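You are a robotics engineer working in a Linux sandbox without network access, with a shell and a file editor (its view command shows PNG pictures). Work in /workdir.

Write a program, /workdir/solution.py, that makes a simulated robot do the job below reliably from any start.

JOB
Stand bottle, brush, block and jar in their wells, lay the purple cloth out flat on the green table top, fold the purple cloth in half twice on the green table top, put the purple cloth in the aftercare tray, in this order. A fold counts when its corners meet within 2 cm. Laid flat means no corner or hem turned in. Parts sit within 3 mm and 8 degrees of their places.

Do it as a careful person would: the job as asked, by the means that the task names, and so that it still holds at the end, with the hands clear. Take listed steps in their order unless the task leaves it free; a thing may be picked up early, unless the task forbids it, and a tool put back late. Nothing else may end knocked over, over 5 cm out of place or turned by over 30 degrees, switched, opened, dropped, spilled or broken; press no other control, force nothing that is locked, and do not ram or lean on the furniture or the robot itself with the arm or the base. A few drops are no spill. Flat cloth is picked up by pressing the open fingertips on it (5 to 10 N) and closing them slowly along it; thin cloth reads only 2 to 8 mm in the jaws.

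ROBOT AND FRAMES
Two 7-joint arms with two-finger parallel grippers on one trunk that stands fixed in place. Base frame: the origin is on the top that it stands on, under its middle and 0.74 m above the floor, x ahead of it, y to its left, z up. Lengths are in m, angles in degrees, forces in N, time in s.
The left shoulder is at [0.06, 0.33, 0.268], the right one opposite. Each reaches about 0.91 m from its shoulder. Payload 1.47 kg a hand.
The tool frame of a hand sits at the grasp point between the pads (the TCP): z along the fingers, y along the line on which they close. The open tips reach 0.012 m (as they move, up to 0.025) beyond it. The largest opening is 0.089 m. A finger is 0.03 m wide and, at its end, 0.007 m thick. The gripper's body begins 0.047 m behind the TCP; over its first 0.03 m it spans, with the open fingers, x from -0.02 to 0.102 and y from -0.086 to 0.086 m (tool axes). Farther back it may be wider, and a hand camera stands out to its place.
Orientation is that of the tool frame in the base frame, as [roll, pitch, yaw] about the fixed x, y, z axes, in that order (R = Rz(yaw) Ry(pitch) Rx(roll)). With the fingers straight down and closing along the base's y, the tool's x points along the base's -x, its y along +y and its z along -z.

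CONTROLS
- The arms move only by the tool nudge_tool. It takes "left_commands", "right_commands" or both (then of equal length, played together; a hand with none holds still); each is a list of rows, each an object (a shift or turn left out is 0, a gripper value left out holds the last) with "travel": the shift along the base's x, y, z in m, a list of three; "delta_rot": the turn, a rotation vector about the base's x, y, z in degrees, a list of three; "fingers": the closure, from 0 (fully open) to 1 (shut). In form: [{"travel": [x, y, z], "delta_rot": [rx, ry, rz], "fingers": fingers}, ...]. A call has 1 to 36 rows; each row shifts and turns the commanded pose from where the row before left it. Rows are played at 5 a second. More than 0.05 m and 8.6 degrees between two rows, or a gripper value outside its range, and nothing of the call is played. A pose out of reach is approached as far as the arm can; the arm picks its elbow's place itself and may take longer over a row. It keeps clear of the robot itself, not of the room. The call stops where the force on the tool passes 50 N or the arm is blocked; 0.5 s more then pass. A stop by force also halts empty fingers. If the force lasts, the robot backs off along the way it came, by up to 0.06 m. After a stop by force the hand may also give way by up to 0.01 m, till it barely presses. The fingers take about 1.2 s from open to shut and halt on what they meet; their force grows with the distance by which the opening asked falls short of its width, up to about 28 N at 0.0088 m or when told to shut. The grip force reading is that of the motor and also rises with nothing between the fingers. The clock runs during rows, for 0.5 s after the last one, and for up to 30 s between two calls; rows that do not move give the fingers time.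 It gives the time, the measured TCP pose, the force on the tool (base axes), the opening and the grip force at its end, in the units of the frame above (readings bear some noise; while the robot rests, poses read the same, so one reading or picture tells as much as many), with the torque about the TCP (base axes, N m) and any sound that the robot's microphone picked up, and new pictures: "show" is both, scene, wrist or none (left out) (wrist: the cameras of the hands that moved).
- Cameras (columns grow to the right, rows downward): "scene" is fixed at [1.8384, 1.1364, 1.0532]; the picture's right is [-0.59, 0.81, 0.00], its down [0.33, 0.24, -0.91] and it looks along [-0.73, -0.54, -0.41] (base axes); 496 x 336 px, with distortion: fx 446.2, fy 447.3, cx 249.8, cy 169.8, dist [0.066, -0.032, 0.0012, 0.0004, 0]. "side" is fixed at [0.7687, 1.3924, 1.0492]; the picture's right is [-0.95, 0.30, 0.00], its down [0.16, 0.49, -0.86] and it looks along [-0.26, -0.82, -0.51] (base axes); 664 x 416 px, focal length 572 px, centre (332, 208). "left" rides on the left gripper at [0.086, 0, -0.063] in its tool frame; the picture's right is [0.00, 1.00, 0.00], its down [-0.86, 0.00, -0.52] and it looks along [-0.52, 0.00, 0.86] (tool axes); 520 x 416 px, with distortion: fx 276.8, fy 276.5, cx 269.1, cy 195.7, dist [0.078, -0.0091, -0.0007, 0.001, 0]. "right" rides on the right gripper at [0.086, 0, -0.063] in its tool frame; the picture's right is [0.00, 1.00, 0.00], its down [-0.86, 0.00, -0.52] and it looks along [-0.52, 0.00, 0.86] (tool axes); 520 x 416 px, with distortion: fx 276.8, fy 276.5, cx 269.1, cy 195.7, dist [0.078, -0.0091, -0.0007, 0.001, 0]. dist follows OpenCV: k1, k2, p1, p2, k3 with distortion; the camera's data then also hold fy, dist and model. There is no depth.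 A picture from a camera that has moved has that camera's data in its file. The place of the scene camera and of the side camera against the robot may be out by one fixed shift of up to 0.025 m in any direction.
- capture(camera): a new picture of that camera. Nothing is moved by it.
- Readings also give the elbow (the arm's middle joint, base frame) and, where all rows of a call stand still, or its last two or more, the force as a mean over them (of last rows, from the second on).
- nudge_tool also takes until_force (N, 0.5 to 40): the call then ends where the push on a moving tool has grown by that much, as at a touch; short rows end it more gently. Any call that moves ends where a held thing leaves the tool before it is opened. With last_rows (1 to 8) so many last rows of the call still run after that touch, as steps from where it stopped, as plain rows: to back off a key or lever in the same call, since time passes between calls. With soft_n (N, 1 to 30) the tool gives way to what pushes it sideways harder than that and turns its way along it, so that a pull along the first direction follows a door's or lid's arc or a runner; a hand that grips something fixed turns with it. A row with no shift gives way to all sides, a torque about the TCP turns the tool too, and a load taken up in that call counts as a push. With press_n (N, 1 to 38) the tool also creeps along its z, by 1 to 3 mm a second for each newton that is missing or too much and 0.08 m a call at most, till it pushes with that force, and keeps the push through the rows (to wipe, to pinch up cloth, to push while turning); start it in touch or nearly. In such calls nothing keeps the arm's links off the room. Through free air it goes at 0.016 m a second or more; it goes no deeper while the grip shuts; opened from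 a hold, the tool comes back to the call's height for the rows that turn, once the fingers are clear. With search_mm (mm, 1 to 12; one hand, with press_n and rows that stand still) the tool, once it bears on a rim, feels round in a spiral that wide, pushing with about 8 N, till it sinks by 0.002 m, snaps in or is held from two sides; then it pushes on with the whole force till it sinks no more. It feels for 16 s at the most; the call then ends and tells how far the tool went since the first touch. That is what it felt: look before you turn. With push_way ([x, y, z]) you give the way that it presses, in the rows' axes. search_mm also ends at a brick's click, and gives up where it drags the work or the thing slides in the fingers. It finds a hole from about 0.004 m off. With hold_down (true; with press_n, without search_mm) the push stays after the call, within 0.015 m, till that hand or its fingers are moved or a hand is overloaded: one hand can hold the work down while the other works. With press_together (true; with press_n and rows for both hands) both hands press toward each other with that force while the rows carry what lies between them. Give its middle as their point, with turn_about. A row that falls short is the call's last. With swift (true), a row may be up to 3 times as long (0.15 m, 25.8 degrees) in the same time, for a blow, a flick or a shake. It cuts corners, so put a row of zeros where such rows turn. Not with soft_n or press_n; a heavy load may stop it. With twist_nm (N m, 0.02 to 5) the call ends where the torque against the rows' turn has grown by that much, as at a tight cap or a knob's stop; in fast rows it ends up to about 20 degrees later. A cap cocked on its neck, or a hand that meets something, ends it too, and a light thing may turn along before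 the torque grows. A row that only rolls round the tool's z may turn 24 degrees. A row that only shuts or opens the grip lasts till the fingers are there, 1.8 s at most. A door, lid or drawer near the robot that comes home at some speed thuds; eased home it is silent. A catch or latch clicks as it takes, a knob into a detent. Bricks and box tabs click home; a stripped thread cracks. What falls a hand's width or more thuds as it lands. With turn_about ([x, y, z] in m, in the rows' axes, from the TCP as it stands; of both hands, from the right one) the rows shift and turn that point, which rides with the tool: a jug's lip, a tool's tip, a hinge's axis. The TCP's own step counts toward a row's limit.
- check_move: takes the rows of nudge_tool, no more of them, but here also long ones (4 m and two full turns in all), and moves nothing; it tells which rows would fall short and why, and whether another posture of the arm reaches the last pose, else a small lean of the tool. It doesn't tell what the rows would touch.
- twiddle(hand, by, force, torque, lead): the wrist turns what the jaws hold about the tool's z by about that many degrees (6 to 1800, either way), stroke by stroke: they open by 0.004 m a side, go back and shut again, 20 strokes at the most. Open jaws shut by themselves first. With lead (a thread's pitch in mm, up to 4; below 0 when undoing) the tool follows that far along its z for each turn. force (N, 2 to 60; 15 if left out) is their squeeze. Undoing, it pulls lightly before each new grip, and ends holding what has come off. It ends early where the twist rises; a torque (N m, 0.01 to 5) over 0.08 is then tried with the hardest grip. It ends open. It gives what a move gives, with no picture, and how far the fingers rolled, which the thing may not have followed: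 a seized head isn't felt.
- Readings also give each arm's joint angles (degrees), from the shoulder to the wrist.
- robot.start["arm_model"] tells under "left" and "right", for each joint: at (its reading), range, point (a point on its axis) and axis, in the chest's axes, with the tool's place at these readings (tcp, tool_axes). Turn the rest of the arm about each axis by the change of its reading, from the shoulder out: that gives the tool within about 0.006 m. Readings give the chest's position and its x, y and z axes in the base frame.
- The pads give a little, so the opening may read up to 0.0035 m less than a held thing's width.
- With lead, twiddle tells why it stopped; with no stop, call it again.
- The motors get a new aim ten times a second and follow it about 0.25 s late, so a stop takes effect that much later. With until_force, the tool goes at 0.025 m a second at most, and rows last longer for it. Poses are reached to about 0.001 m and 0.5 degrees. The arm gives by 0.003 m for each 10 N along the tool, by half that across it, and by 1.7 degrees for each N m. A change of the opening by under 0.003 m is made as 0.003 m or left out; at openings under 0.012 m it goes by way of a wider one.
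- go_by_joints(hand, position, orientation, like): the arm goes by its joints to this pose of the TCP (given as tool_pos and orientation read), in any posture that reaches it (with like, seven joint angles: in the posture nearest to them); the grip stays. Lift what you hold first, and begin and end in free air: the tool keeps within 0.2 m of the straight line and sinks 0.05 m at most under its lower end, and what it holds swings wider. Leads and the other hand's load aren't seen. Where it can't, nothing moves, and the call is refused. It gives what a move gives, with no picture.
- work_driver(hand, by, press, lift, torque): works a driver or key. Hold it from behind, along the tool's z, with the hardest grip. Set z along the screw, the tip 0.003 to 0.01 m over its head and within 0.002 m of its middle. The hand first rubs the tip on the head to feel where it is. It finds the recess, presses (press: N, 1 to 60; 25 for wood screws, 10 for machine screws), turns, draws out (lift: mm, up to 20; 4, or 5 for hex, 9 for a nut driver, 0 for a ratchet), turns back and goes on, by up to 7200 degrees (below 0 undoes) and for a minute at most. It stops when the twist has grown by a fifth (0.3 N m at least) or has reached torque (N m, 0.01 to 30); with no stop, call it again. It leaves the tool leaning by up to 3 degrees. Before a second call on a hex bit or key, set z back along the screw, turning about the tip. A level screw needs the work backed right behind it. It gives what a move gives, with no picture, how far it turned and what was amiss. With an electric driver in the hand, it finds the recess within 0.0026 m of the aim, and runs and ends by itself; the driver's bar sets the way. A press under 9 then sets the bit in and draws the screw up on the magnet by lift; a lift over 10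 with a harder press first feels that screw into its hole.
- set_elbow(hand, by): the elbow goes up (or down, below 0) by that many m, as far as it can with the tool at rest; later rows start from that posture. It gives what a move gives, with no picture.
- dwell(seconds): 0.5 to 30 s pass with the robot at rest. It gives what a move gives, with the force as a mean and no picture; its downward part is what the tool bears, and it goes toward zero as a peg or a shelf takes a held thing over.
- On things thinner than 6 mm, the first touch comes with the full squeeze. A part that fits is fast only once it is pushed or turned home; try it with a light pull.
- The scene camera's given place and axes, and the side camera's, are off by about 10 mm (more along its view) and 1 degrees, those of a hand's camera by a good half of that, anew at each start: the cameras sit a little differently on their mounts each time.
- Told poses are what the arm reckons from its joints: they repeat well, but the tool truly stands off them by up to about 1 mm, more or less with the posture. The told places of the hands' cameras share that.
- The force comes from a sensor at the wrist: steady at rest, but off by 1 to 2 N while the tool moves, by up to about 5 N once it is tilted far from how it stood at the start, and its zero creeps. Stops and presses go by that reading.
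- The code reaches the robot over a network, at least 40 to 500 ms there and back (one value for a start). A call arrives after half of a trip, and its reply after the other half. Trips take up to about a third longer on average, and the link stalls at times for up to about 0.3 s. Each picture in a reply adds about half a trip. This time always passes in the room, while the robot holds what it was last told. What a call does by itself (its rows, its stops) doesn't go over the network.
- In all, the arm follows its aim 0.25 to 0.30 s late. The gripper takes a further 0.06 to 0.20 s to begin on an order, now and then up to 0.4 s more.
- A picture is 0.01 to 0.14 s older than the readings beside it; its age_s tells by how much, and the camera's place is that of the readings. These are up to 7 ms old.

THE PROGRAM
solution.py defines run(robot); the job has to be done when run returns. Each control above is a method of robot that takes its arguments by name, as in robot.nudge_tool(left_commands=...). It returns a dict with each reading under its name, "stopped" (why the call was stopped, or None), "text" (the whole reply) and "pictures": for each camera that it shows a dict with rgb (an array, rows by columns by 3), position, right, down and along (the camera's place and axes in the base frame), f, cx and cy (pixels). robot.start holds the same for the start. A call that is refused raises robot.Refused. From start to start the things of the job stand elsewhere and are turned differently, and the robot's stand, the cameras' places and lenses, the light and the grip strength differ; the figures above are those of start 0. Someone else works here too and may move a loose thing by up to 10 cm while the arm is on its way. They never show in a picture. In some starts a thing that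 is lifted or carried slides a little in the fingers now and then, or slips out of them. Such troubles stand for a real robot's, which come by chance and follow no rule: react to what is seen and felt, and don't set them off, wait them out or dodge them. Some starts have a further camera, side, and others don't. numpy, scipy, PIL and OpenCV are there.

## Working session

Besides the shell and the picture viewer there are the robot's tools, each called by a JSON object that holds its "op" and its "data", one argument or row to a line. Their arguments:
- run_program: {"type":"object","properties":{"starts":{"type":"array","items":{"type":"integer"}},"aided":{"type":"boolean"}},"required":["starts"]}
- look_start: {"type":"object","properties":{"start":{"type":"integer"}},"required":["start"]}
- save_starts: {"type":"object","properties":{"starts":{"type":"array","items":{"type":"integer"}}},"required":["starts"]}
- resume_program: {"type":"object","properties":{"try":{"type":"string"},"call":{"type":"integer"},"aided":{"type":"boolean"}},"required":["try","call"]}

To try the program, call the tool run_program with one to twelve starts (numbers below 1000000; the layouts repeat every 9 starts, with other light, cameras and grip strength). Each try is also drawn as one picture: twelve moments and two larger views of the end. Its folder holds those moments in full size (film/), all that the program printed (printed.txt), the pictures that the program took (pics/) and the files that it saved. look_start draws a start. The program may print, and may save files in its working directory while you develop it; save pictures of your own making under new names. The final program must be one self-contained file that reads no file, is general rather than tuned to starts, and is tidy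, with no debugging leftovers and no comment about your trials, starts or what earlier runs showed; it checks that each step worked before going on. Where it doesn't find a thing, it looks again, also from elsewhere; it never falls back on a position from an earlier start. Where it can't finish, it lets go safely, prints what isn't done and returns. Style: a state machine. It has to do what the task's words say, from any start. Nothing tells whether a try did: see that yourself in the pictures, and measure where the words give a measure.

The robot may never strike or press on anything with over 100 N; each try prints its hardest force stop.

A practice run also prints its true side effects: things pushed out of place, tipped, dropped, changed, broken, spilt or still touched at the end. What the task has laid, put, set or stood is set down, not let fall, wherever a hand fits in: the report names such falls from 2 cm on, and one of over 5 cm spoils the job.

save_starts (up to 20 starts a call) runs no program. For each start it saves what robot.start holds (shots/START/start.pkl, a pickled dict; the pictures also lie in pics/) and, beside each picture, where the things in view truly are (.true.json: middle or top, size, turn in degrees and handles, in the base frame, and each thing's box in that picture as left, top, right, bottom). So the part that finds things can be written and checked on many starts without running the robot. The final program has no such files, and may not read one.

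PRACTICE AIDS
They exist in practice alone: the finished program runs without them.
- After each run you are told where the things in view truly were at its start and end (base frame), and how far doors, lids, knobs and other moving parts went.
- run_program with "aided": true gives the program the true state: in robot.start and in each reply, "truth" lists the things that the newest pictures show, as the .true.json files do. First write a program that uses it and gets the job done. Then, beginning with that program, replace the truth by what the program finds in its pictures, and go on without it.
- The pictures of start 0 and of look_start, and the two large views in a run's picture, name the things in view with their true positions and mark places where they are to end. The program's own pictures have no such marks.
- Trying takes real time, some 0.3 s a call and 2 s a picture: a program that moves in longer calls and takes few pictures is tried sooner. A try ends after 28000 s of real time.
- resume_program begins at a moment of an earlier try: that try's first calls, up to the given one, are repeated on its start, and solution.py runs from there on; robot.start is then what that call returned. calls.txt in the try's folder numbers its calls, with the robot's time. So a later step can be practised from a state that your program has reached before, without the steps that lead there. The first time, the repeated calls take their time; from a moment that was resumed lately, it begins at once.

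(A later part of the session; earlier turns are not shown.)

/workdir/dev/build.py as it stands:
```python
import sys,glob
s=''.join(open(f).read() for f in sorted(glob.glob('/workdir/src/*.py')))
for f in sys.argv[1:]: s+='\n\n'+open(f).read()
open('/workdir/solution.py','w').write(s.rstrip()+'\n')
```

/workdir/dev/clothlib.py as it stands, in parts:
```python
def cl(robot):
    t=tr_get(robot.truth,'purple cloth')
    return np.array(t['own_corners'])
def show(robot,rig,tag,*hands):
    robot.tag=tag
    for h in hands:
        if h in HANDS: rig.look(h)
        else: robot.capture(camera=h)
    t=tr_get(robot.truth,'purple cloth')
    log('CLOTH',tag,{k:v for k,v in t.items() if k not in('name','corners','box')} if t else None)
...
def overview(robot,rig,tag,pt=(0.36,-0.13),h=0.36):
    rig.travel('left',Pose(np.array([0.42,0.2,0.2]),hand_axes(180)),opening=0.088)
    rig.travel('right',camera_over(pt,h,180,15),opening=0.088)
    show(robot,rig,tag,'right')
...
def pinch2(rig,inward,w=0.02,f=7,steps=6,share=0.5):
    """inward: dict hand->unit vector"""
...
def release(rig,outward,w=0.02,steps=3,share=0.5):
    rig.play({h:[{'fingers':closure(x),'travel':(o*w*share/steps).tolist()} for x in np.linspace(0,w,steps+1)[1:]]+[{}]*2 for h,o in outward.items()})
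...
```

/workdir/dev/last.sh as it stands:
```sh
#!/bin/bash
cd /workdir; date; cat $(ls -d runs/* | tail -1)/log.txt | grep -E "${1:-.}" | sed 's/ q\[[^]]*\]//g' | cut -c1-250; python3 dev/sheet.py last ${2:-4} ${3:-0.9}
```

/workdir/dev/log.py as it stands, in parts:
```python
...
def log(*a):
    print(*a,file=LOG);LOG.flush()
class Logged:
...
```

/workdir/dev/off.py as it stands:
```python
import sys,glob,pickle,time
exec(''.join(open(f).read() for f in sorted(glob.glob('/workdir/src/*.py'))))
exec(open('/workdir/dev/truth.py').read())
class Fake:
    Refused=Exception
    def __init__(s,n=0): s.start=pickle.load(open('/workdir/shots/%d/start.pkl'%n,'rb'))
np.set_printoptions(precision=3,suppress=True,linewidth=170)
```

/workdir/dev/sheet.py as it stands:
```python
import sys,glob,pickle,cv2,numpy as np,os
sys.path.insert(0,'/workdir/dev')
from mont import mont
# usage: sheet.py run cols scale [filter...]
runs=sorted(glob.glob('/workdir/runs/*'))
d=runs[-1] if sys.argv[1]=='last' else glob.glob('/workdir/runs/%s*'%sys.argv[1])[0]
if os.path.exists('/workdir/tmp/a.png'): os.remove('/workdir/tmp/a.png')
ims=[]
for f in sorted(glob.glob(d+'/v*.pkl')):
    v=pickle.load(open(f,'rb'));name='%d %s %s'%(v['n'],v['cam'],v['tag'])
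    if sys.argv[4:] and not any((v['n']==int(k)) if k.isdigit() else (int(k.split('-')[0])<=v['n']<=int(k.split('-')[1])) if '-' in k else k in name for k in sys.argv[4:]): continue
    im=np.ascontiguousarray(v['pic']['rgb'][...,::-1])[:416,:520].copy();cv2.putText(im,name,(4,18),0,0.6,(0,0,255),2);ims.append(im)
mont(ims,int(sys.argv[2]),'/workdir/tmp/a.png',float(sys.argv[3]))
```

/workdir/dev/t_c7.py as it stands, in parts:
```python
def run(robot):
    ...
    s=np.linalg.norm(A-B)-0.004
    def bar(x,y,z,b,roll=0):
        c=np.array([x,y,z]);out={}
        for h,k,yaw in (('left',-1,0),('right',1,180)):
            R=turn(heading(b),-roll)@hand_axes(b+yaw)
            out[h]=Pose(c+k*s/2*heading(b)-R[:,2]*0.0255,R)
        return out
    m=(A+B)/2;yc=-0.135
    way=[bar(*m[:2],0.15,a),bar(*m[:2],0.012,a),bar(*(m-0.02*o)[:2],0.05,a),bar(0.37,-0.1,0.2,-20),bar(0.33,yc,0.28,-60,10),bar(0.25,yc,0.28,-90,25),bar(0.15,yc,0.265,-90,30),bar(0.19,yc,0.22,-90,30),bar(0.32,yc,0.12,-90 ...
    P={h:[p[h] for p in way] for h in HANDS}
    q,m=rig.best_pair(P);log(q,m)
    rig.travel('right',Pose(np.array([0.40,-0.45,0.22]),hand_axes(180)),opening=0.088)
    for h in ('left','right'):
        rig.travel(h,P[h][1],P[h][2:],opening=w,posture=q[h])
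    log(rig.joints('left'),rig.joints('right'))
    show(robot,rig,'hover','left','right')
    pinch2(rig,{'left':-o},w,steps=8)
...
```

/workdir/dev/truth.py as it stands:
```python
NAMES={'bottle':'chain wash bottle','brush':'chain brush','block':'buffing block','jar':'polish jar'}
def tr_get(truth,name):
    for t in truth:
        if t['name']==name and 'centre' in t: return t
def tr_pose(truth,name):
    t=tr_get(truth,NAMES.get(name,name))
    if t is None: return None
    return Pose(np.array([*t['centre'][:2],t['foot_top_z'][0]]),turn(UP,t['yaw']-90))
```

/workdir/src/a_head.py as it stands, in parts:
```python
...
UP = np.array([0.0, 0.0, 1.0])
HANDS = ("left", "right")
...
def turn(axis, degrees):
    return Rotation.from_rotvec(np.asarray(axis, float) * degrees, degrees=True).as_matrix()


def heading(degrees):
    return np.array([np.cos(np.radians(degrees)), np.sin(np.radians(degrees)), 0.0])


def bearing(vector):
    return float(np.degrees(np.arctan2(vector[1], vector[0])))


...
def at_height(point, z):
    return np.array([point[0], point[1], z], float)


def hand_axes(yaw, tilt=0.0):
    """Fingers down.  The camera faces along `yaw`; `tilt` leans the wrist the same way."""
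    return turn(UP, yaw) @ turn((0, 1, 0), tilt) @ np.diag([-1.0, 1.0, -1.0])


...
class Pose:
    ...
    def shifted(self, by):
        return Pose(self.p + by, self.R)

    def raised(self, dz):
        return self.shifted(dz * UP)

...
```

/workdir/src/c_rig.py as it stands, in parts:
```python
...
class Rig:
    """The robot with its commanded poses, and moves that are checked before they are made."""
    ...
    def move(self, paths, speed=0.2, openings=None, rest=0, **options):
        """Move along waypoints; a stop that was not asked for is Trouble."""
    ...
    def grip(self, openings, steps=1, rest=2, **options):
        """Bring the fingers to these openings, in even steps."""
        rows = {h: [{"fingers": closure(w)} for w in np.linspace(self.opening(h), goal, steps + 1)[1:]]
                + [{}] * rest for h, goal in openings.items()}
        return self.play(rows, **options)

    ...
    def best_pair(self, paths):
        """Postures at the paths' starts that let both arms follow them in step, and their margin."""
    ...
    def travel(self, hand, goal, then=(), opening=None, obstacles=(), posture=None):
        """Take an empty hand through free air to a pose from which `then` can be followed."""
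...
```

View /workdir/tmp/a.png

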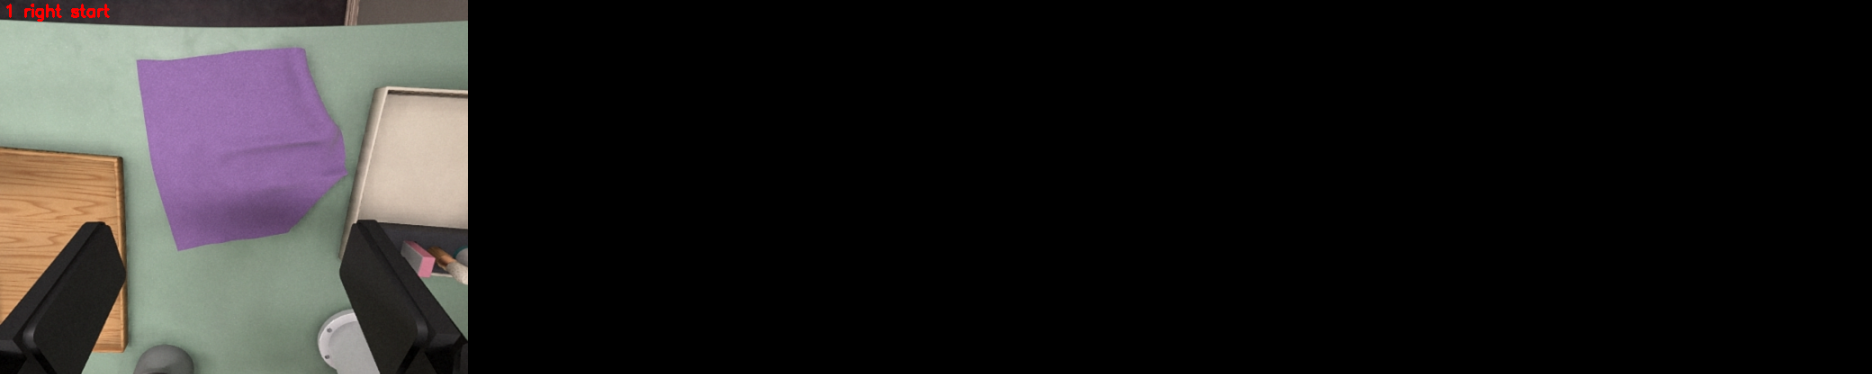

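```bash
cd /workdir && cat > tmp/r3.py <<'E'
exec(open('/workdir/dev/off.py').read());exec(open('/workdir/dev/clothlib.py').read())
rig=Rig(Fake())
s=0.25
def bar(x,y,z,b,roll,yl,yr):
    c=np.array([x,y,z]);out={}
    for h,k,yaw in (('left',-1,yl),('right',1,yr)):
        R=turn(heading(b),-roll)@hand_axes(b+yaw)
        out[h]=Pose(c+k*s/2*heading(b)-R[:,2]*0.0255,R)
    return out
for yc in (-0.085,-0.13,-0.165):
 for yl,yr in ((0,180),(180,0),(0,0),(180,180)):
  res=[]
  for x0,roll in ((0.15,0),(0.15,20),(0.15,40),(0.18,0),(0.18,20),(0.18,40),(0.21,0),(0.21,20),(0.21,40)):
    W=[(0.37,-0.04,0.15,6,0),(0.37,-0.04,0.0,6,0),(0.37,-0.1,0.2,-20,0),(0.33,yc,0.28,-70,roll/2),(x0,yc,0.265,-90,roll),(0.32,yc,0.12,-90,roll/2),(0.42,yc,0.035,-90,0),(0.49,yc,0,-90,0)]
    way=[bar(*w,yl,yr) for w in W]
    q,m=rig.best_pair({h:[p[h] for p in way] for h in HANDS})
    res.append('%.3f%s'%(m,'' if q is None else ''.join('f' if q[h][5]<0 else 'n' for h in HANDS)))
  print(yc,yl,yr,*res)
E
python3 tmp/r3.py
```

```text
-0.085 0 180 -0.034ff -0.004fn 0.013fn -0.028ff 0.010fn 0.014fn -0.019fn 0.011fn 0.009fn
-0.085 180 0 -0.020nf -0.013nf -0.012nn -0.020nf -0.013nf -0.012nn -0.016nn -0.013nf -0.012nn
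-0.085 0 0 -0.035ff -0.005fn 0.013fn -0.035ff 0.010fn 0.014fn -0.016fn 0.011fn 0.009fn
-0.085 180 180 -0.019nf -0.004nn 0.030nn -0.019nf 0.013nn 0.039nn -0.019nn 0.031nn 0.050nn
-0.13 0 180 -0.030ff -0.016fn 0.012fn -0.031ff -0.002fn 0.012fn -0.030fn 0.008fn 0.005fn
-0.13 180 0 -0.022nf -0.013nf -0.012nn -0.018nf -0.013nf -0.012nn -0.018nf -0.013nf -0.012nn
-0.13 0 0 -0.028ff -0.019fn 0.011fn -0.028ff -0.001fn 0.012fn -0.028ff 0.008fn 0.005fn
-0.13 180 180 -0.022nf -0.010nf 0.033nn -0.020nf -0.002nn 0.043nn -0.016nf 0.017nn 0.050nn
-0.165 0 180 -0.028ff -0.032fn 0.006fn -0.027ff -0.012fn 0.006fn -0.034ff 0.003fn -0.000fn
-0.165 180 0 -0.020nf -0.013nn -0.013nn -0.017nf -0.013nn -0.013nn -0.015nf -0.013nf -0.013nn
-0.165 0 0 -0.026ff -0.020fn 0.006fn -0.029ff -0.010fn 0.006fn -0.029ff 0.003fn -0.000fn
-0.165 180 180 -0.018nf -0.009nn 0.019nn -0.015nf 0.004nn 0.045nn -0.013nf 0.017nn 0.047nn
```

```bash
cd /workdir && python3 - <<'E'
s=open('dev/t_c7.py').read()
s=s.replace("(('left',-1,0),('right',1,180))","(('left',-1,180),('right',1,180))")
s=s.replace("bar(0.33,yc,0.28,-60,10),bar(0.25,yc,0.28,-90,25),bar(0.15,yc,0.265,-90,30),bar(0.19,yc,0.22,-90,30),bar(0.32,yc,0.12,-90,15)","bar(0.33,yc,0.28,-70,20),bar(0.25,yc,0.28,-90,35),bar(0.16,yc,0.26,-90,42),bar(0.20,yc,0.215,-90,38),bar(0.32,yc,0.12,-90,20)")
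open('dev/t_c7.py','w').write(s)
E
python3 dev/build.py dev/log.py dev/truth.py dev/clothlib.py dev/t_c7.py
```

```text
(no output)
```

{"op": "resume_program", "data": {
  "try": "015_start0",
  "call": 104,
  "aided": true
}}

```text
start 0: the program ran to its end; ended at 259 s after 29 calls; force stops 0; side effects: none; picture: runs/019_start0/film.png
truly, at the start (base frame, m): aftercare tray middle [0.339, -0.394, 0.014], turned 86.0 degrees; chain wash bottle middle [0.187, -0.213, 0.04], turned 103.0 degrees; chain brush middle [0.267, -0.153, 0.038], turned 98.0 degrees; buffing block middle [0.357, -0.254, 0.03], turned 100.0 degrees; polish jar middle [0.466, -0.193, 0.021], turned 91.0 degrees; purple cloth middle [0.341, 0.232, 0.013], its own corners [[0.457, 0.168, 0.001], [0.467, 0.328, 0.003], [0.196, 0.3, 0.001], [0.206, 0.143, 0.007]], 62% lying open; green table top top [0.185, -0.072, 0.0], turned -90.0 degrees; aftercare tray top [0.371, -0.396, 0.004], turned -94.0 degrees; wooden tray middle [0.228, 0.145, 0.009], turned 85.0 degrees
truly, at the end (base frame, m): aftercare tray middle [0.338, -0.395, 0.014], turned 85.0 degrees; chain wash bottle middle [0.241, -0.455, 0.044], turned 57.0 degrees; chain brush middle [0.245, -0.412, 0.042], turned 78.0 degrees; buffing block middle [0.247, -0.375, 0.034], turned 86.0 degrees; polish jar middle [0.252, -0.327, 0.025], turned 91.0 degrees; purple cloth middle [0.392, -0.132, 0.001], its own corners [[0.253, -0.269, 0.001], [0.526, -0.276, 0.001], [0.528, 0.003, 0.001], [0.255, 0.002, 0.003]], 100% lying open; green table top top [0.185, -0.072, 0.0], turned -90.0 degrees; aftercare tray top [0.37, -0.398, 0.004], turned -95.0 degrees; wooden tray middle [0.228, 0.145,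 0.009], turned 85.0 degrees; battery pack middle [0.27, 0.468, 0.025], turned 90.0 degrees; red lead middle [0.385, 0.538, 0.003]; yellow lead middle [0.465, 0.538, 0.003]; lens stand middle [0.269, 0.57, 0.055], turned 90.0 degrees
```

```bash
/workdir/dev/last.sh . 4 0.9
```

```text
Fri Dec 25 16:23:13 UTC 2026
  #1 capture right start
CLOTH start {'centre': [0.388, -0.144, 0.003], 'top_z': 0.021, 'own_corners': [[0.487, -0.175, 0.001], [0.507, -0.005, 0.003], [0.231, -0.035, 0.001], [0.362, -0.21, 0.001]], 'lies_open': 0.86}
{'left': array([ 45.0086523 ,  -4.43795991,  18.93502564, 130.74954079,
         1.79449305,  53.45720066,  69.02194076]), 'right': array([ 17.77632815,  15.04645299,  18.41754254, 107.75819014,
        -5.54587577,  58.06110731,  32.33694893])} 0.03451100078990024
  #2 211s nudge  r p[0.3992, -0.4493, 0.2209] F[0.1, 0.0, 0.0] w0.0883  
  #3 214s nudge  l p[0.2466, -0.0559, 0.0372] F[-0.1, -0.2, 0.3] w0.0361  
  #4 218s nudge  r p[0.4951, -0.0275, 0.0378] F[0.0, -0.2, 0.0] w0.0361  
[[ 48.1  13.1  15.6 137.5  -7.2  30.2  75.7]] [[  9.3  30.2  26.9 114.  -20.5  40.3  42.5]]
  #5 capture left hover
  #6 capture right hover
CLOTH hover {'centre': [0.388, -0.144, 0.003], 'top_z': 0.021, 'own_corners': [[0.487, -0.175, 0.001], [0.507, -0.005, 0.003], [0.231, -0.035, 0.001], [0.362, -0.21, 0.001]], 'lies_open': 0.86}
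  #7 220s nudge {'until_force': 5} l p[0.2463, -0.0566, 0.0271] F[-0.3, 0.2, 1.7] w0.0361 STOP stopped in row 5 (left hand): the force on the tool changed by as much as was asked 
  #8 221s nudge {'press_n': 7} l p[0.2463, -0.0566, 0.0268] F[-0.3, 1.1, 6.9] w0.0363  
  #9 224s nudge {'press_n': 7} l p[0.2486, -0.0738, 0.0271] F[-0.4, 1.4, 6.6] w0.0023  
  #10 224s nudge  l p[0.2478, -0.0737, 0.0301] F[-0.3, 0.0, 0.4] w0.0023  
  #11 226s nudge {'until_force': 5} r p[0.4958, -0.0278, 0.0265] F[0.4, -0.3, 1.0] w0.0361 STOP stopped in row 5 (right hand): the force on the tool changed by as much as was asked 
  #12 227s nudge {'press_n': 7} r p[0.4959, -0.0265, 0.0261] F[-0.7, -1.0, 7.1] w0.0363  
  #13 230s nudge {'press_n': 7} r p[0.4974, -0.0424, 0.0263] F[-0.7, 1.3, 6.8] w0.0023  
  #14 231s nudge  r p[0.4963, -0.0453, 0.0284] F[0.1, 0.1, 0.0] w0.0023  
  #15 237s nudge  l p[0.265, -0.01, 0.3013] F[-0.3, 0.0, 0.0] w0.0023 r p[0.2649, -0.2603, 0.3013] F[0.4, -0.1, 0.0] w0.0023  
  #16 capture left up
  #17 capture right up
CLOTH up {'centre': [0.241, -0.134, 0.182], 'top_z': 0.291, 'own_corners': [[0.233, -0.272, 0.05], [0.249, -0.273, 0.266], [0.247, 0.0, 0.265], [0.247, -0.004, 0.05]], 'lies_open': 0.15}
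RES [array([-0.004,  0.01 , -0.017]), array([-0.002, -0.013, -0.016])]
  #18 240s nudge  l p[0.1776, -0.0096, 0.2789] F[-0.3, 0.0, 0.2] w0.0023 r p[0.177, -0.2606, 0.2791] F[0.2, 0.1, -0.1] w0.0023  
  #19 capture scene mid
CLOTH mid {'centre': [0.154, -0.134, 0.162], 'top_z': 0.27, 'own_corners': [[0.158, -0.272, 0.031], [0.158, -0.273, 0.246], [0.155, 0.001, 0.245], [0.165, -0.004, 0.031]], 'lies_open': 0.15}
  #20 246s nudge  l p[0.4845, -0.0095, 0.028] F[0.0, -0.2, 0.8] w0.0023 r p[0.4849, -0.2598, 0.0277] F[0.2, -0.2, 0.7] w0.0023  
  #21 capture left down
  #22 capture right down
CLOTH down {'centre': [0.385, -0.134, 0.002], 'top_z': 0.021, 'own_corners': [[0.251, -0.273, 0.001], [0.499, -0.27, 0.001], [0.499, 0.001, 0.001], [0.248, -0.001, 0.003]], 'lies_open': 0.88}
  #23 249s nudge {'press_n': 3} l p[0.5025, -0.0093, 0.0272] F[-0.4, -0.6, 1.1] w0.0361 r p[0.5027, -0.2599, 0.0268] F[-0.1, -0.1, -0.2] w0.0363  
  #24 251s nudge  l p[0.5027, -0.01, 0.0778] F[-0.2, -0.2, 0.2] w0.0361 r p[0.5026, -0.2602, 0.0773] F[-0.1, -0.2, 0.1] w0.0363  
  #25 capture left open
  #26 capture right open
CLOTH open {'centre': [0.392, -0.132, 0.001], 'top_z': 0.007, 'own_corners': [[0.253, -0.269, 0.001], [0.526, -0.276, 0.001], [0.528, 0.003, 0.001], [0.255, 0.002, 0.003]], 'lies_open': 1.0}
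  #27 255s nudge  l p[0.4194, 0.2004, 0.1988] F[-0.3, -0.2, -0.1] w0.0876  
  #28 258s nudge  r p[0.397, -0.1294, 0.2763] F[-0.2, -0.2, 0.0] w0.0883  
  #29 capture right flat
CLOTH flat {'centre': [0.392, -0.132, 0.001], 'top_z': 0.007, 'own_corners': [[0.253, -0.269, 0.001], [0.526, -0.276, 0.001], [0.528, 0.003, 0.001], [0.255, 0.002, 0.003]], 'lies_open': 1.0}
```

View /workdir/tmp/a.png

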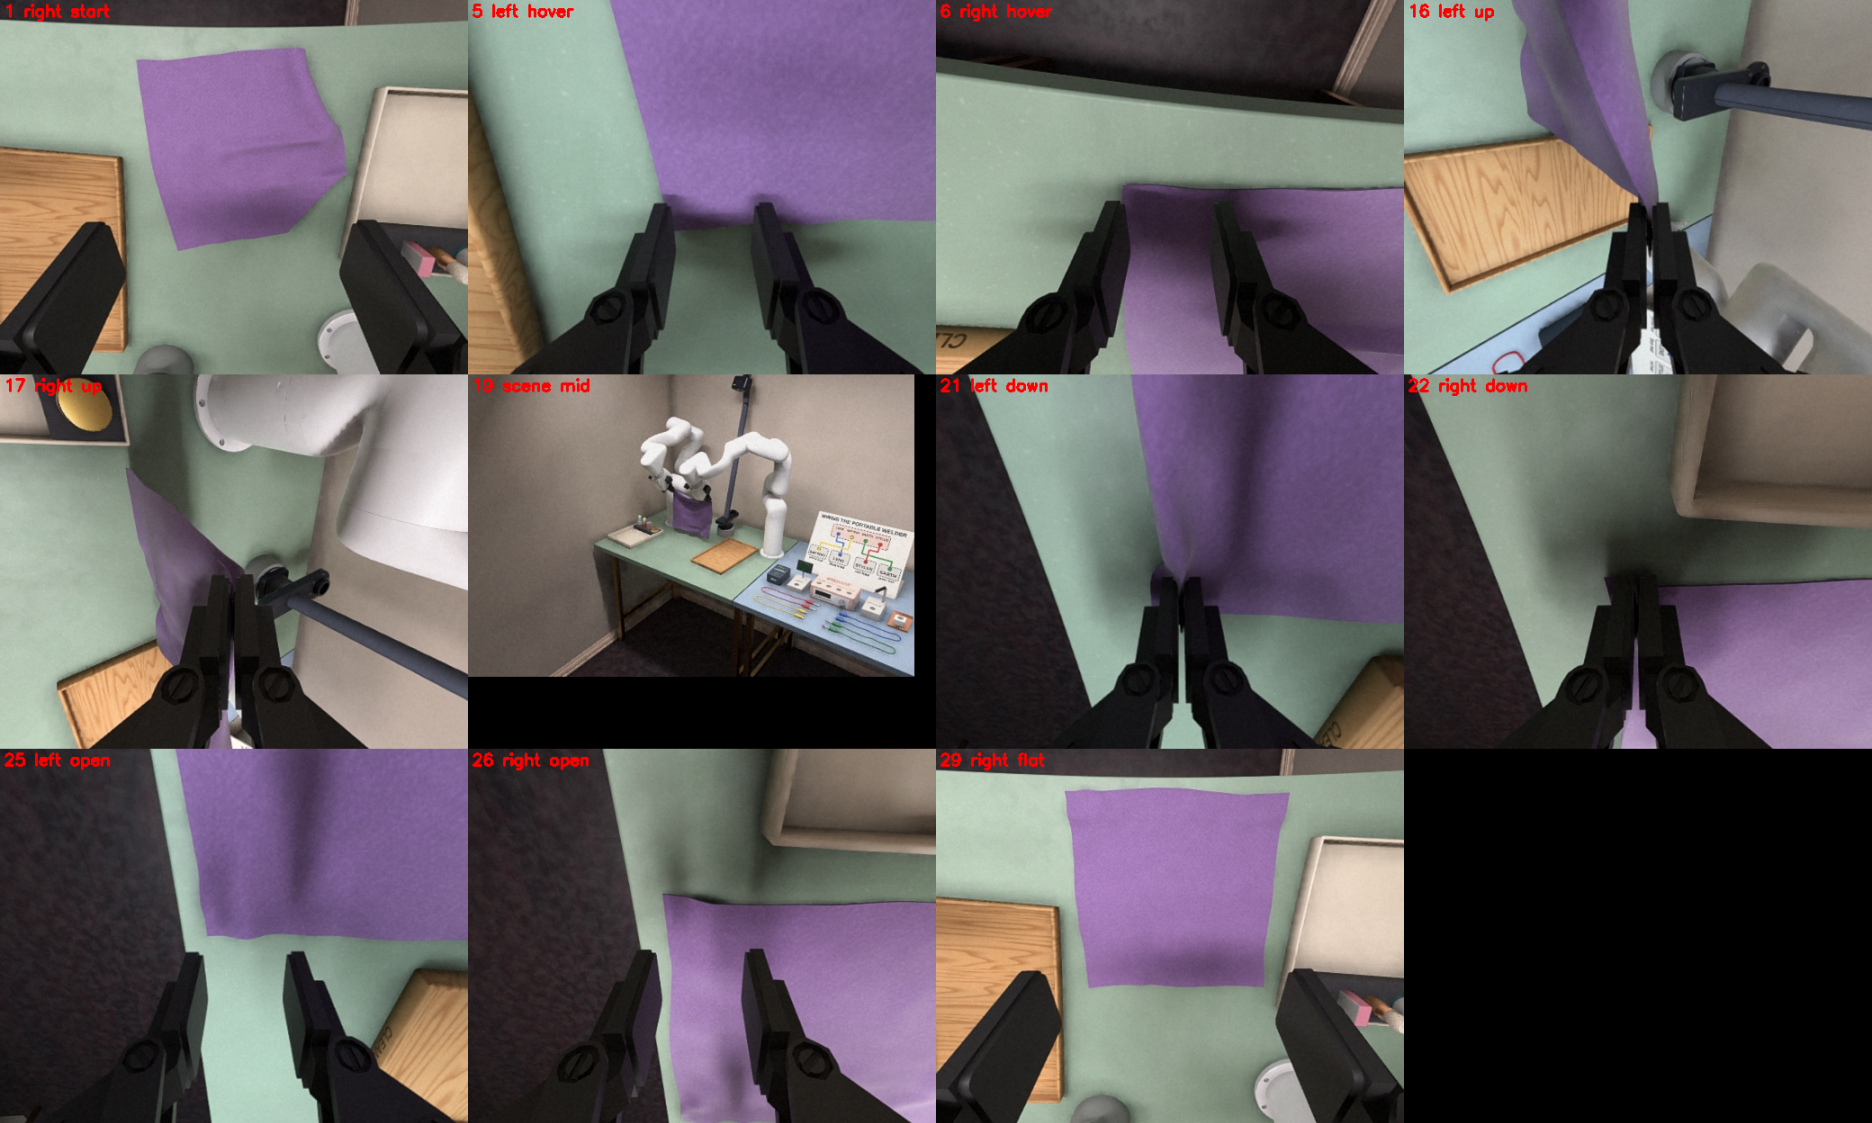

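```bash
cd /workdir && cat >> dev/clothlib.py <<'E'
def barp(c,b,s,roll=0,yl=180,yr=180):
    out={}
    for h,k,yaw in (('left',-1,yl),('right',1,yr)):
        R=turn(heading(b),-roll)@hand_axes(b+yaw)
        out[h]=Pose(np.array(c,float)+k*s/2*heading(b)-R[:,2]*0.0255,R)
    return out
E
cat > dev/t_f1.py <<'E'
def run(robot):
    robot=Logged(robot);rig=Rig(robot)
    show(robot,rig,'start','right')
    C=cl(robot);w=0.036;X=np.array([1.,0,0])
    NR,FR,FL,NL=[at_height(c,0) for c in C]
    n=(NR+NL)/2;f=(FR+FL)/2;s=np.linalg.norm(NR-NL)-0.022;b=bearing(NR-NL);b2=bearing(FR-FL)
    g=n+(0.004+w/2)*X;e=f-0.04*X;R=ROLL
    way=[barp(g+0.15*UP,b,s),barp(g+0.012*UP,b,s),barp(n+0.055*X+0.03*UP,b,s),barp((n+f)/2-0.02*X+0.075*UP,b,s,R*0.3),barp((n+f)/2+0.03*X+0.07*UP,b,s,R*0.7),barp(e-0.015*X+0.035*UP,b2,s,R),barp(e+0.012*UP,b2,s,R)]
    away={h:way[-1][h].shifted(0.03*X+0.04*UP) for h in HANDS}
    P={h:[p[h] for p in way+[away]] for h in HANDS}
    q,m=rig.best_pair(P);log(q,m)
    for h in ('right','left'):
        rig.travel(h,P[h][1],P[h][2:] if 0 else [],opening=w,posture=q[h])
    pinch2(rig,{h:X for h in HANDS},w,steps=8)
    rig.move({h:P[h][2:-1] for h in HANDS},0.1,rest=2)
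    show(robot,rig,'down','left','right')
    rig.grip({h:0.03 for h in HANDS},3)
    show(robot,rig,'open','left','right')
    rig.move({h:P[h][-1:] for h in HANDS},0.06,rest=2)
    show(robot,rig,'away','left','right')
    overview(robot,rig,'flat')
ROLL=30
E
python3 dev/build.py dev/log.py dev/truth.py dev/clothlib.py dev/t_f1.py
```

```text
(no output)
```

{"op": "resume_program", "data": {
  "try": "019_start0",
  "call": 133,
  "aided": true
}}

```text
start 0: the program crashed; ended at 259 s after 1 calls; force stops 0; side effects: none; picture: runs/020_start0/film.png
truly, at the start (base frame, m): aftercare tray middle [0.339, -0.394, 0.014], turned 86.0 degrees; chain wash bottle middle [0.187, -0.213, 0.04], turned 103.0 degrees; chain brush middle [0.267, -0.153, 0.038], turned 98.0 degrees; buffing block middle [0.357, -0.254, 0.03], turned 100.0 degrees; polish jar middle [0.466, -0.193, 0.021], turned 91.0 degrees; purple cloth middle [0.341, 0.232, 0.013], its own corners [[0.457, 0.168, 0.001], [0.467, 0.328, 0.003], [0.196, 0.3, 0.001], [0.206, 0.143, 0.007]], 62% lying open; green table top top [0.185, -0.072, 0.0], turned -90.0 degrees; aftercare tray top [0.371, -0.396, 0.004], turned -94.0 degrees; wooden tray middle [0.228, 0.145, 0.009], turned 85.0 degrees
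truly, at the end (base frame, m): aftercare tray middle [0.338, -0.395, 0.014], turned 85.0 degrees; chain wash bottle middle [0.241, -0.455, 0.044], turned 57.0 degrees; chain brush middle [0.245, -0.412, 0.042], turned 78.0 degrees; buffing block middle [0.247, -0.375, 0.034], turned 86.0 degrees; polish jar middle [0.252, -0.327, 0.025], turned 91.0 degrees; purple cloth middle [0.392, -0.132, 0.001], its own corners [[0.253, -0.269, 0.001], [0.526, -0.276, 0.001], [0.528, 0.003, 0.001], [0.255, 0.002, 0.003]], 100% lying open; green table top top [0.185, -0.072, 0.0], turned -90.0 degrees; aftercare tray top [0.37, -0.398, 0.004], turned -95.0 degrees; wooden tray middle [0.228, 0.145, 0.009], turned 85.0 degrees; battery pack middle [0.27, 0.468, 0.025], turned 90.0 degrees; red lead middle [0.385, 0.538, 0.003]; yellow lead middle [0.465, 0.538, 0.003]; lens stand middle [0.269, 0.57, 0.055], turned 90.0 degrees
Traceback (most recent call last):
  File "solution.py", line 761, in run
    rig.travel(h,P[h][1],P[h][2:] if 0 else [],opening=w,posture=q[h])
    ~~~~~~~~~~^^^^^^^^^^^^^^^^^^^^^^^^^^^^^^^^^^^^^^^^^^^^^^^^^^^^^^^^
  File "solution.py", line 414, in travel
    raise Trouble(f"the {hand} arm has no clear posture there")
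<run_path>.Trouble: the right arm has no clear posture there
```

```bash
/workdir/dev/last.sh . 4 0.9
```

```text
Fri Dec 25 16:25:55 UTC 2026
  #1 capture right start
CLOTH start {'centre': [0.392, -0.132, 0.001], 'top_z': 0.007, 'own_corners': [[0.253, -0.269, 0.001], [0.526, -0.276, 0.001], [0.528, 0.003, 0.001], [0.255, 0.002, 0.003]], 'lies_open': 1.0}
{'left': array([ 60.17461039,  -9.05266223,  -2.70393721, 135.88025655,
        -0.52667159,  53.15845969, -32.60668435]), 'right': array([ 33.04110141, -51.79755643, -13.85655719, 164.93484654,
       -11.83808918,  66.49863198, 119.56591142])} -0.001354388075966606
```

View /workdir/tmp/a.png

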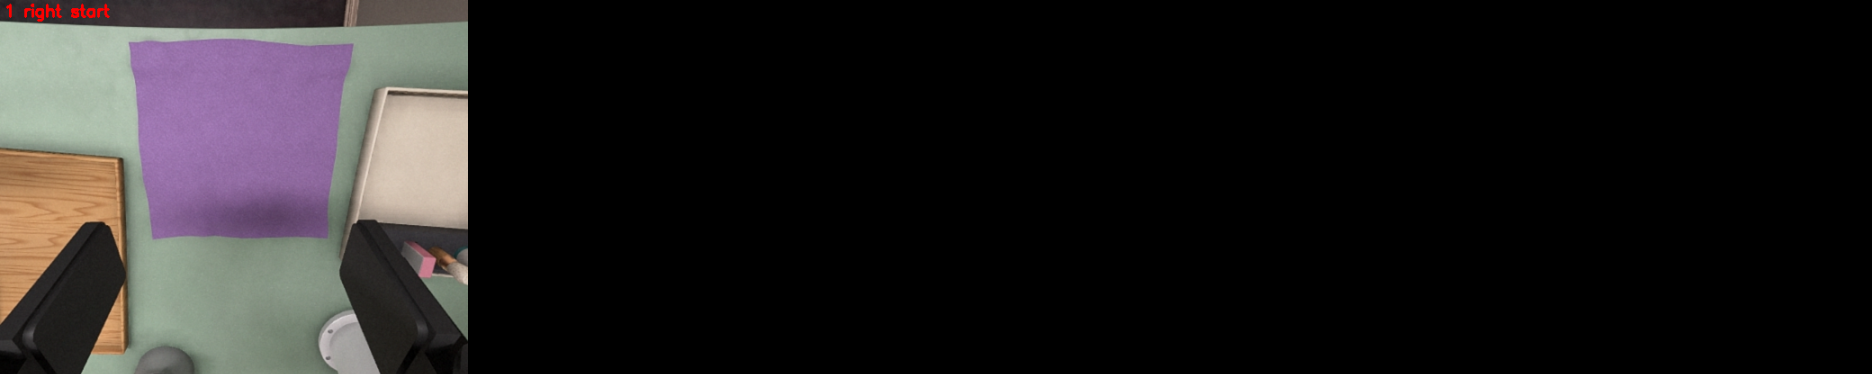

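```bash
cd /workdir && cat > tmp/r4.py <<'E'
exec(open('/workdir/dev/off.py').read());exec(open('/workdir/dev/clothlib.py').read())
rig=Rig(Fake())
s=0.25;X=np.array([1.,0,0])
for xn in (0.25,0.22):
 for yc in (-0.085,-0.165):
  for name,sg in (('n>f',1),('f>n',-1)):
   for yl,yr in ((0,180),(180,0),(0,0),(180,180)):
    res=[]
    for R in (0,20,40):
        n=np.array([xn+(0 if sg>0 else 0.273),yc,0]);f=n+sg*0.273*X;D=sg*X
        way=[barp(n+0.022*D+0.15*UP,-90,s,0,yl,yr),barp(n+0.022*D,-90,s,0,yl,yr),barp((n+f)/2+0.075*UP,-90,s,sg*R/2,yl,yr),barp(f-0.04*D+0.012*UP,-90,s,sg*R,yl,yr),barp(f-0.01*D+0.05*UP,-90,s,sg*R,yl,yr)]
        q,m=rig.best_pair({h:[p[h] for p in way] for h in HANDS})
        res.append('%.3f%s'%(m,'' if q is None else ''.join('f' if q[h][5]<0 else 'n' for h in HANDS)))
    print(xn,yc,name,yl,yr,*res)
E
python3 tmp/r4.py
```

```text
0.25 -0.085 n>f 0 180 0.032ff 0.013nn 0.013nn
0.25 -0.085 n>f 180 0 0.010nf 0.010nn 0.010nn
0.25 -0.085 n>f 0 0 0.032ff 0.013nn 0.013nn
0.25 -0.085 n>f 180 180 0.044nf 0.013nn 0.013nn
0.25 -0.085 f>n 0 180 0.030ff 0.030ff -0.039nf
0.25 -0.085 f>n 180 0 0.010nn 0.010nf -0.018nf
0.25 -0.085 f>n 0 0 0.030ff 0.031ff -0.039nf
0.25 -0.085 f>n 180 180 0.030nf 0.032nf -0.015nf
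0.25 -0.165 n>f 0 180 0.037nf 0.007nf -1.000nn
0.25 -0.165 n>f 180 0 0.010nf 0.007nf -1.000nn
0.25 -0.165 n>f 0 0 0.037nf 0.007nf -1.000nn
0.25 -0.165 n>f 180 180 0.050nf 0.007nf -1.000nn
0.25 -0.165 f>n 0 180 0.043nf 0.008nf -0.049nn
0.25 -0.165 f>n 180 0 0.010nf 0.008nf -0.056nf
0.25 -0.165 f>n 0 0 0.036nf 0.008nf -0.056nf
0.25 -0.165 f>n 180 180 0.043nf 0.008nf -0.049nn
0.22 -0.085 n>f 0 180 0.032ff 0.018nf -0.006nn
0.22 -0.085 n>f 180 0 0.010nf 0.010nf -0.004nn
0.22 -0.085 n>f 0 0 0.033ff 0.018nf -0.004nn
0.22 -0.085 n>f 180 180 0.032nf 0.018nf -0.006nn
0.22 -0.085 f>n 0 180 0.033ff 0.013ff -0.026nf
0.22 -0.085 f>n 180 0 0.010nf 0.010nf -0.034nf
0.22 -0.085 f>n 0 0 0.038ff 0.013ff -0.034nf
0.22 -0.085 f>n 180 180 0.033nf 0.024nf -0.026nf
0.22 -0.165 n>f 0 180 0.035ff 0.017nf -0.045nn
0.22 -0.165 n>f 180 0 0.010nf 0.010nf -0.037nn
0.22 -0.165 n>f 0 0 0.035ff 0.018nf -0.037nn
0.22 -0.165 n>f 180 180 0.036nf 0.017nf -0.045nn
0.22 -0.165 f>n 0 180 0.038nf -0.021ff -0.085ff
0.22 -0.165 f>n 180 0 0.010nf -0.019nf -0.114nf
0.22 -0.165 f>n 0 0 0.036nf -0.019ff -0.114ff
0.22 -0.165 f>n 180 180 0.038nf -0.021nf -0.085nf
```

```bash
cd /workdir && sed -i 's/ROLL=30/ROLL=0/' dev/t_f1.py && python3 dev/build.py dev/log.py dev/truth.py dev/clothlib.py dev/t_f1.py
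```

```text
(no output)
```

{"op": "resume_program", "data": {
  "try": "019_start0",
  "call": 133,
  "aided": true
}}

```text
start 0: the program ran to its end; ended at 304 s after 26 calls; force stops 0; side effects: none; picture: runs/021_start0/film.png
truly, at the start (base frame, m): aftercare tray middle [0.339, -0.394, 0.014], turned 86.0 degrees; chain wash bottle middle [0.187, -0.213, 0.04], turned 103.0 degrees; chain brush middle [0.267, -0.153, 0.038], turned 98.0 degrees; buffing block middle [0.357, -0.254, 0.03], turned 100.0 degrees; polish jar middle [0.466, -0.193, 0.021], turned 91.0 degrees; purple cloth middle [0.341, 0.232, 0.013], its own corners [[0.457, 0.168, 0.001], [0.467, 0.328, 0.003], [0.196, 0.3, 0.001], [0.206, 0.143, 0.007]], 62% lying open; green table top top [0.185, -0.072, 0.0], turned -90.0 degrees; aftercare tray top [0.371, -0.396, 0.004], turned -94.0 degrees; wooden tray middle [0.228, 0.145, 0.009], turned 85.0 degrees
truly, at the end (base frame, m): aftercare tray middle [0.338, -0.395, 0.014], turned 85.0 degrees; chain wash bottle middle [0.241, -0.455, 0.044], turned 57.0 degrees; chain brush middle [0.245, -0.412, 0.042], turned 78.0 degrees; buffing block middle [0.247, -0.375, 0.034], turned 86.0 degrees; polish jar middle [0.252, -0.327, 0.025], turned 91.0 degrees; purple cloth middle [0.461, -0.128, 0.004], its own corners [[0.48, -0.268, 0.005], [0.518, -0.275, 0.002], [0.533, 0.006, 0.001], [0.461, 0.0, 0.013]], 49% lying open; green table top top [0.185, -0.072, 0.0], turned -90.0 degrees; aftercare tray top [0.37, -0.398, 0.004], turned -95.0 degrees; wooden tray middle [0.228, 0.145, 0.009], turned 85.0 degrees; battery pack middle [0.27, 0.468, 0.025], turned 90.0 degrees; red lead middle [0.385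, 0.538, 0.003]; yellow lead middle [0.465, 0.538, 0.003]; lens stand middle [0.269, 0.57, 0.055], turned 90.0 degrees
```

```bash
/workdir/dev/last.sh . 4 0.9
```

```text
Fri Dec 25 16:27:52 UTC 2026
  #1 capture right start
CLOTH start {'centre': [0.392, -0.132, 0.001], 'top_z': 0.007, 'own_corners': [[0.253, -0.269, 0.001], [0.526, -0.276, 0.001], [0.528, 0.003, 0.001], [0.255, 0.002, 0.003]], 'lies_open': 1.0}
{'left': array([ 60.16687209,  -9.0526045 ,  -2.69639243, 135.88025801,
        -0.52518698,  53.15844914, -32.60786198]), 'right': array([ -63.03795683,  -38.14983929,   57.2323227 ,  143.99041716,
       -144.67099137,  -63.91492582, -119.22160399])} 0.050840070522503514
  #2 264s go_by  r p[0.2754, -0.2581, 0.17] F[-0.1, -0.3, 0.2] w0.0883  
  #3 266s nudge  r p[0.2746, -0.2576, 0.0375] F[0.1, -0.1, 0.2] w0.0361  
  #4 269s nudge  l p[0.2767, -0.0091, 0.0382] F[0.0, -0.1, 0.2] w0.0363  
  #5 271s nudge {'until_force': 5} l p[0.2775, -0.0096, 0.0268] F[-0.3, -0.2, 1.3] w0.0363 STOP stopped in row 5 (left hand): the force on the tool changed by as much as was asked 
  #6 272s nudge {'press_n': 7} l p[0.2778, -0.0102, 0.0266] F[-1.1, 1.2, 7.3] w0.0363  
  #7 274s nudge {'press_n': 7} l p[0.2951, -0.0117, 0.027] F[-0.9, -0.1, 7.1] w0.0023  
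  #8 275s nudge  l p[0.2947, -0.0092, 0.0292] F[-0.3, -0.2, 0.3] w0.0023  
  #9 277s nudge {'until_force': 5} r p[0.275, -0.2572, 0.0262] F[-0.1, -0.3, 2.9] w0.0361 STOP stopped in row 5 (right hand): the force on the tool changed by as much as was asked 
  #10 278s nudge {'press_n': 7} r p[0.2749, -0.2573, 0.026] F[0.0, 0.4, 7.5] w0.0363  
  #11 281s nudge {'press_n': 7} r p[0.2925, -0.2577, 0.0261] F[-1.8, -0.1, 7.9] w0.0023  
  #12 282s nudge  r p[0.2922, -0.2577, 0.0304] F[-0.3, -0.3, 0.1] w0.0023  
  #13 286s nudge  l p[0.4883, -0.0122, 0.0372] F[-0.4, -0.2, 0.2] w0.0023 r p[0.4863, -0.2607, 0.0373] F[0.0, -0.3, 0.7] w0.0023  
  #14 capture left down
  #15 capture right down
CLOTH down {'centre': [0.461, -0.128, 0.005], 'top_z': 0.023, 'own_corners': [[0.475, -0.268, 0.004], [0.518, -0.275, 0.003], [0.533, 0.006, 0.001], [0.479, -0.003, 0.009]], 'lies_open': 0.49}
  #16 289s nudge  l p[0.4883, -0.0122, 0.0372] F[-0.3, -0.2, 0.0] w0.0304 r p[0.4862, -0.2607, 0.0372] F[-0.1, -0.1, 0.1] w0.0304  
  #17 capture left open
  #18 capture right open
CLOTH open {'centre': [0.461, -0.128, 0.004], 'top_z': 0.021, 'own_corners': [[0.477, -0.268, 0.005], [0.517, -0.275, 0.001], [0.533, 0.006, 0.001], [0.462, 0.001, 0.008]], 'lies_open': 0.49}
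  #19 292s nudge  l p[0.5186, -0.0121, 0.0776] F[-0.4, -0.2, 0.1] w0.0304 r p[0.5165, -0.2616, 0.0771] F[-0.3, -0.2, 0.0] w0.0304  
  #20 capture left away
  #21 capture right away
CLOTH away {'centre': [0.461, -0.128, 0.004], 'top_z': 0.024, 'own_corners': [[0.48, -0.268, 0.005], [0.518, -0.275, 0.002], [0.533, 0.006, 0.001], [0.461, 0.0, 0.013]], 'lies_open': 0.49}
  #22 296s nudge  l p[0.4209, 0.2001, 0.2008] F[-0.4, -0.3, -0.1] w0.0881  
  #23 298s nudge  r p[0.5168, -0.2613, 0.1698] F[-0.1, -0.2, 0.0] w0.0304  
  #24 302s go_by  r p[0.397, -0.1298, 0.2767] F[-0.1, -0.1, 0.2] w0.0304  
  #25 303s nudge  r p[0.3981, -0.1296, 0.2769] F[-0.3, -0.2, 0.1] w0.0805  
  #26 capture right flat
CLOTH flat {'centre': [0.461, -0.128, 0.004], 'top_z': 0.024, 'own_corners': [[0.48, -0.268, 0.005], [0.518, -0.275, 0.002], [0.533, 0.006, 0.001], [0.461, 0.0, 0.013]], 'lies_open': 0.49}
```

View /workdir/tmp/a.png

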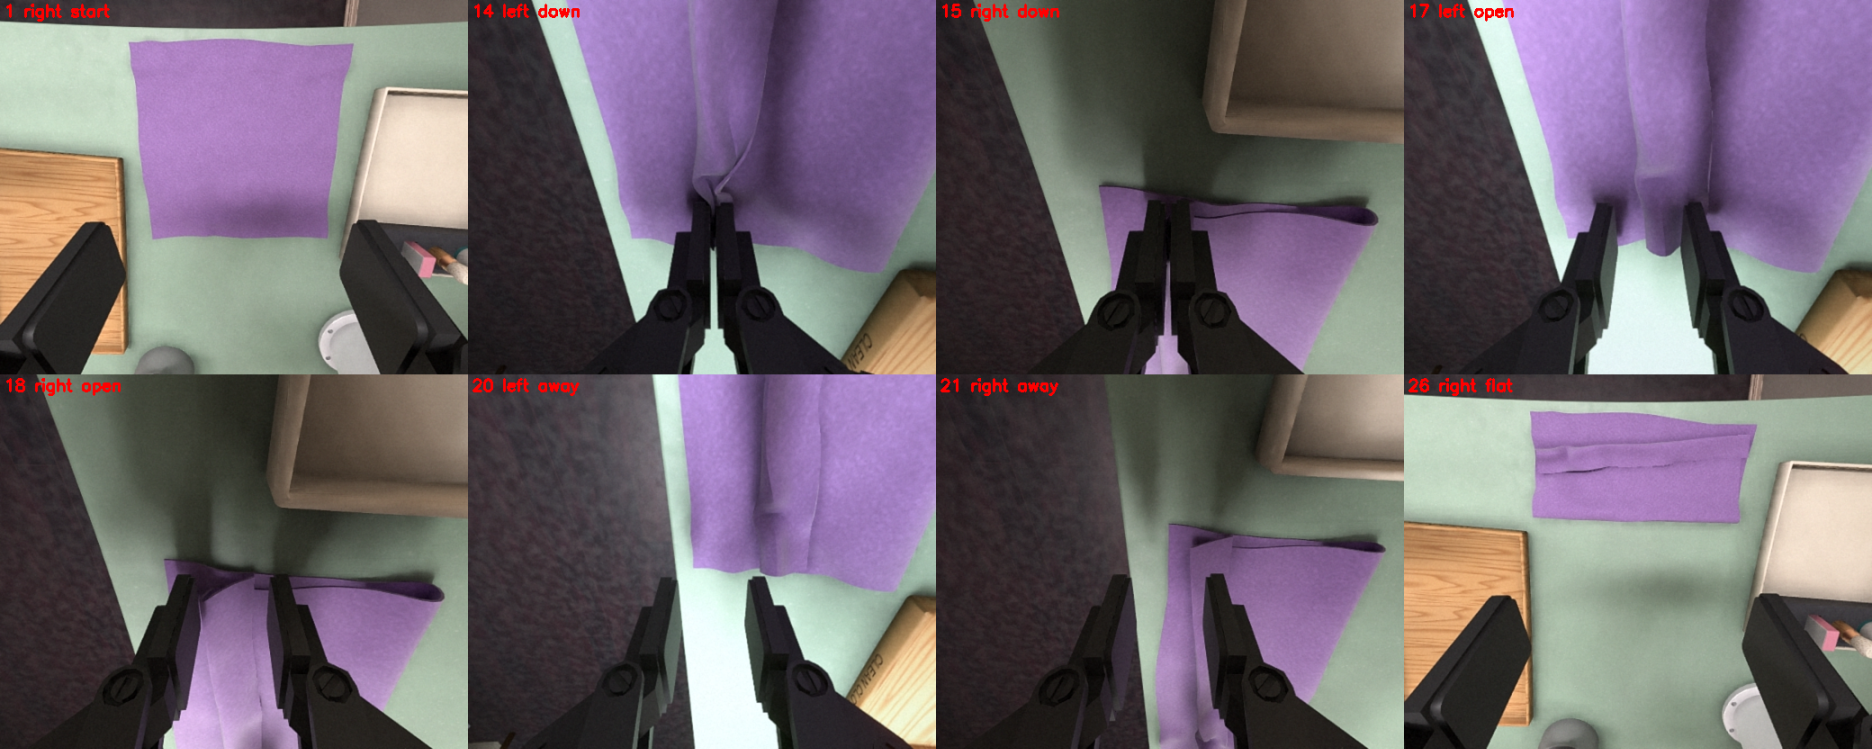

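```bash
cd /workdir && cat > dev/t_f2.py <<'E'
def run(robot):
    robot=Logged(robot);rig=Rig(robot)
    show(robot,rig,'start','right')
    C=cl(robot);w=0.036;X=np.array([1.,0,0])
    NR,FR,FL,NL=[at_height(c,0) for c in C]
    r=(NR+FR)/2;l=(NL+FL)/2;m=(r+l)/2;s=np.linalg.norm(r-l)-0.026;b=bearing(r-l)
    way=[barp(m+0.15*UP,b,s),barp(m+0.012*UP,b,s),barp(m+0.15*UP,b,s),barp(m-0.08*X+0.14*UP,b,s),barp(m-0.055*X+0.10*UP,b,s),barp(m+0.04*X+0.03*UP,b,s),barp(m+0.08*X+0.015*UP,b,s),barp(m+0.085*X+0.004*UP,b,s)]
    away={h:way[-1][h].shifted(0.05*UP) for h in HANDS}
    P={h:[p[h] for p in way+[away]] for h in HANDS}
    q,m=rig.best_pair(P);log(q,m)
    for h in ('right','left'):
        rig.travel(h,P[h][1],P[h][2:] if 0 else [],opening=w,posture=q[h])
    pinch2(rig,{h:X for h in HANDS},w,steps=8,share=0)
    show(robot,rig,'pinched','left','right')
    rig.move({h:P[h][2:4] for h in HANDS},0.1,rest=2)
    show(robot,rig,'up','left','right')
    rig.move({h:P[h][4:-1] for h in HANDS},0.1,rest=2)
    show(robot,rig,'down','left','right')
    release(rig,{h:X for h in HANDS},0.03)
    show(robot,rig,'open','left','right')
    rig.move({h:[rig.aim[h].raised(0.05)] for h in HANDS},0.06,rest=2)
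    show(robot,rig,'away','left','right')
    overview(robot,rig,'flat')
E
python3 dev/build.py dev/log.py dev/truth.py dev/clothlib.py dev/t_f2.py
```

```text
(no output)
```

{"op": "resume_program", "data": {
  "try": "019_start0",
  "call": 133,
  "aided": true
}}

```text
start 0: the program ran to its end; ended at 313 s after 28 calls; force stops 0; side effects: none; picture: runs/022_start0/film.png
truly, at the start (base frame, m): aftercare tray middle [0.339, -0.394, 0.014], turned 86.0 degrees; chain wash bottle middle [0.187, -0.213, 0.04], turned 103.0 degrees; chain brush middle [0.267, -0.153, 0.038], turned 98.0 degrees; buffing block middle [0.357, -0.254, 0.03], turned 100.0 degrees; polish jar middle [0.466, -0.193, 0.021], turned 91.0 degrees; purple cloth middle [0.341, 0.232, 0.013], its own corners [[0.457, 0.168, 0.001], [0.467, 0.328, 0.003], [0.196, 0.3, 0.001], [0.206, 0.143, 0.007]], 62% lying open; green table top top [0.185, -0.072, 0.0], turned -90.0 degrees; aftercare tray top [0.371, -0.396, 0.004], turned -94.0 degrees; wooden tray middle [0.228, 0.145, 0.009], turned 85.0 degrees
truly, at the end (base frame, m): aftercare tray middle [0.338, -0.395, 0.014], turned 85.0 degrees; chain wash bottle middle [0.241, -0.455, 0.044], turned 57.0 degrees; chain brush middle [0.245, -0.412, 0.042], turned 78.0 degrees; buffing block middle [0.247, -0.375, 0.034], turned 86.0 degrees; polish jar middle [0.252, -0.327, 0.025], turned 91.0 degrees; purple cloth middle [0.418, -0.132, 0.002], its own corners [[0.351, -0.272, 0.002], [0.355, -0.274, 0.001], [0.358, 0.007, 0.001], [0.353, 0.003, 0.008]], 51% lying open; green table top top [0.185, -0.072, 0.0], turned -90.0 degrees; aftercare tray top [0.37, -0.398, 0.004], turned -95.0 degrees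; wooden tray middle [0.228, 0.145, 0.009], turned 85.0 degrees; battery pack middle [0.27, 0.468, 0.025], turned 90.0 degrees; red lead middle [0.385, 0.538, 0.003]; yellow lead middle [0.465, 0.538, 0.003]; lens stand middle [0.269, 0.57, 0.055], turned 90.0 degrees
```

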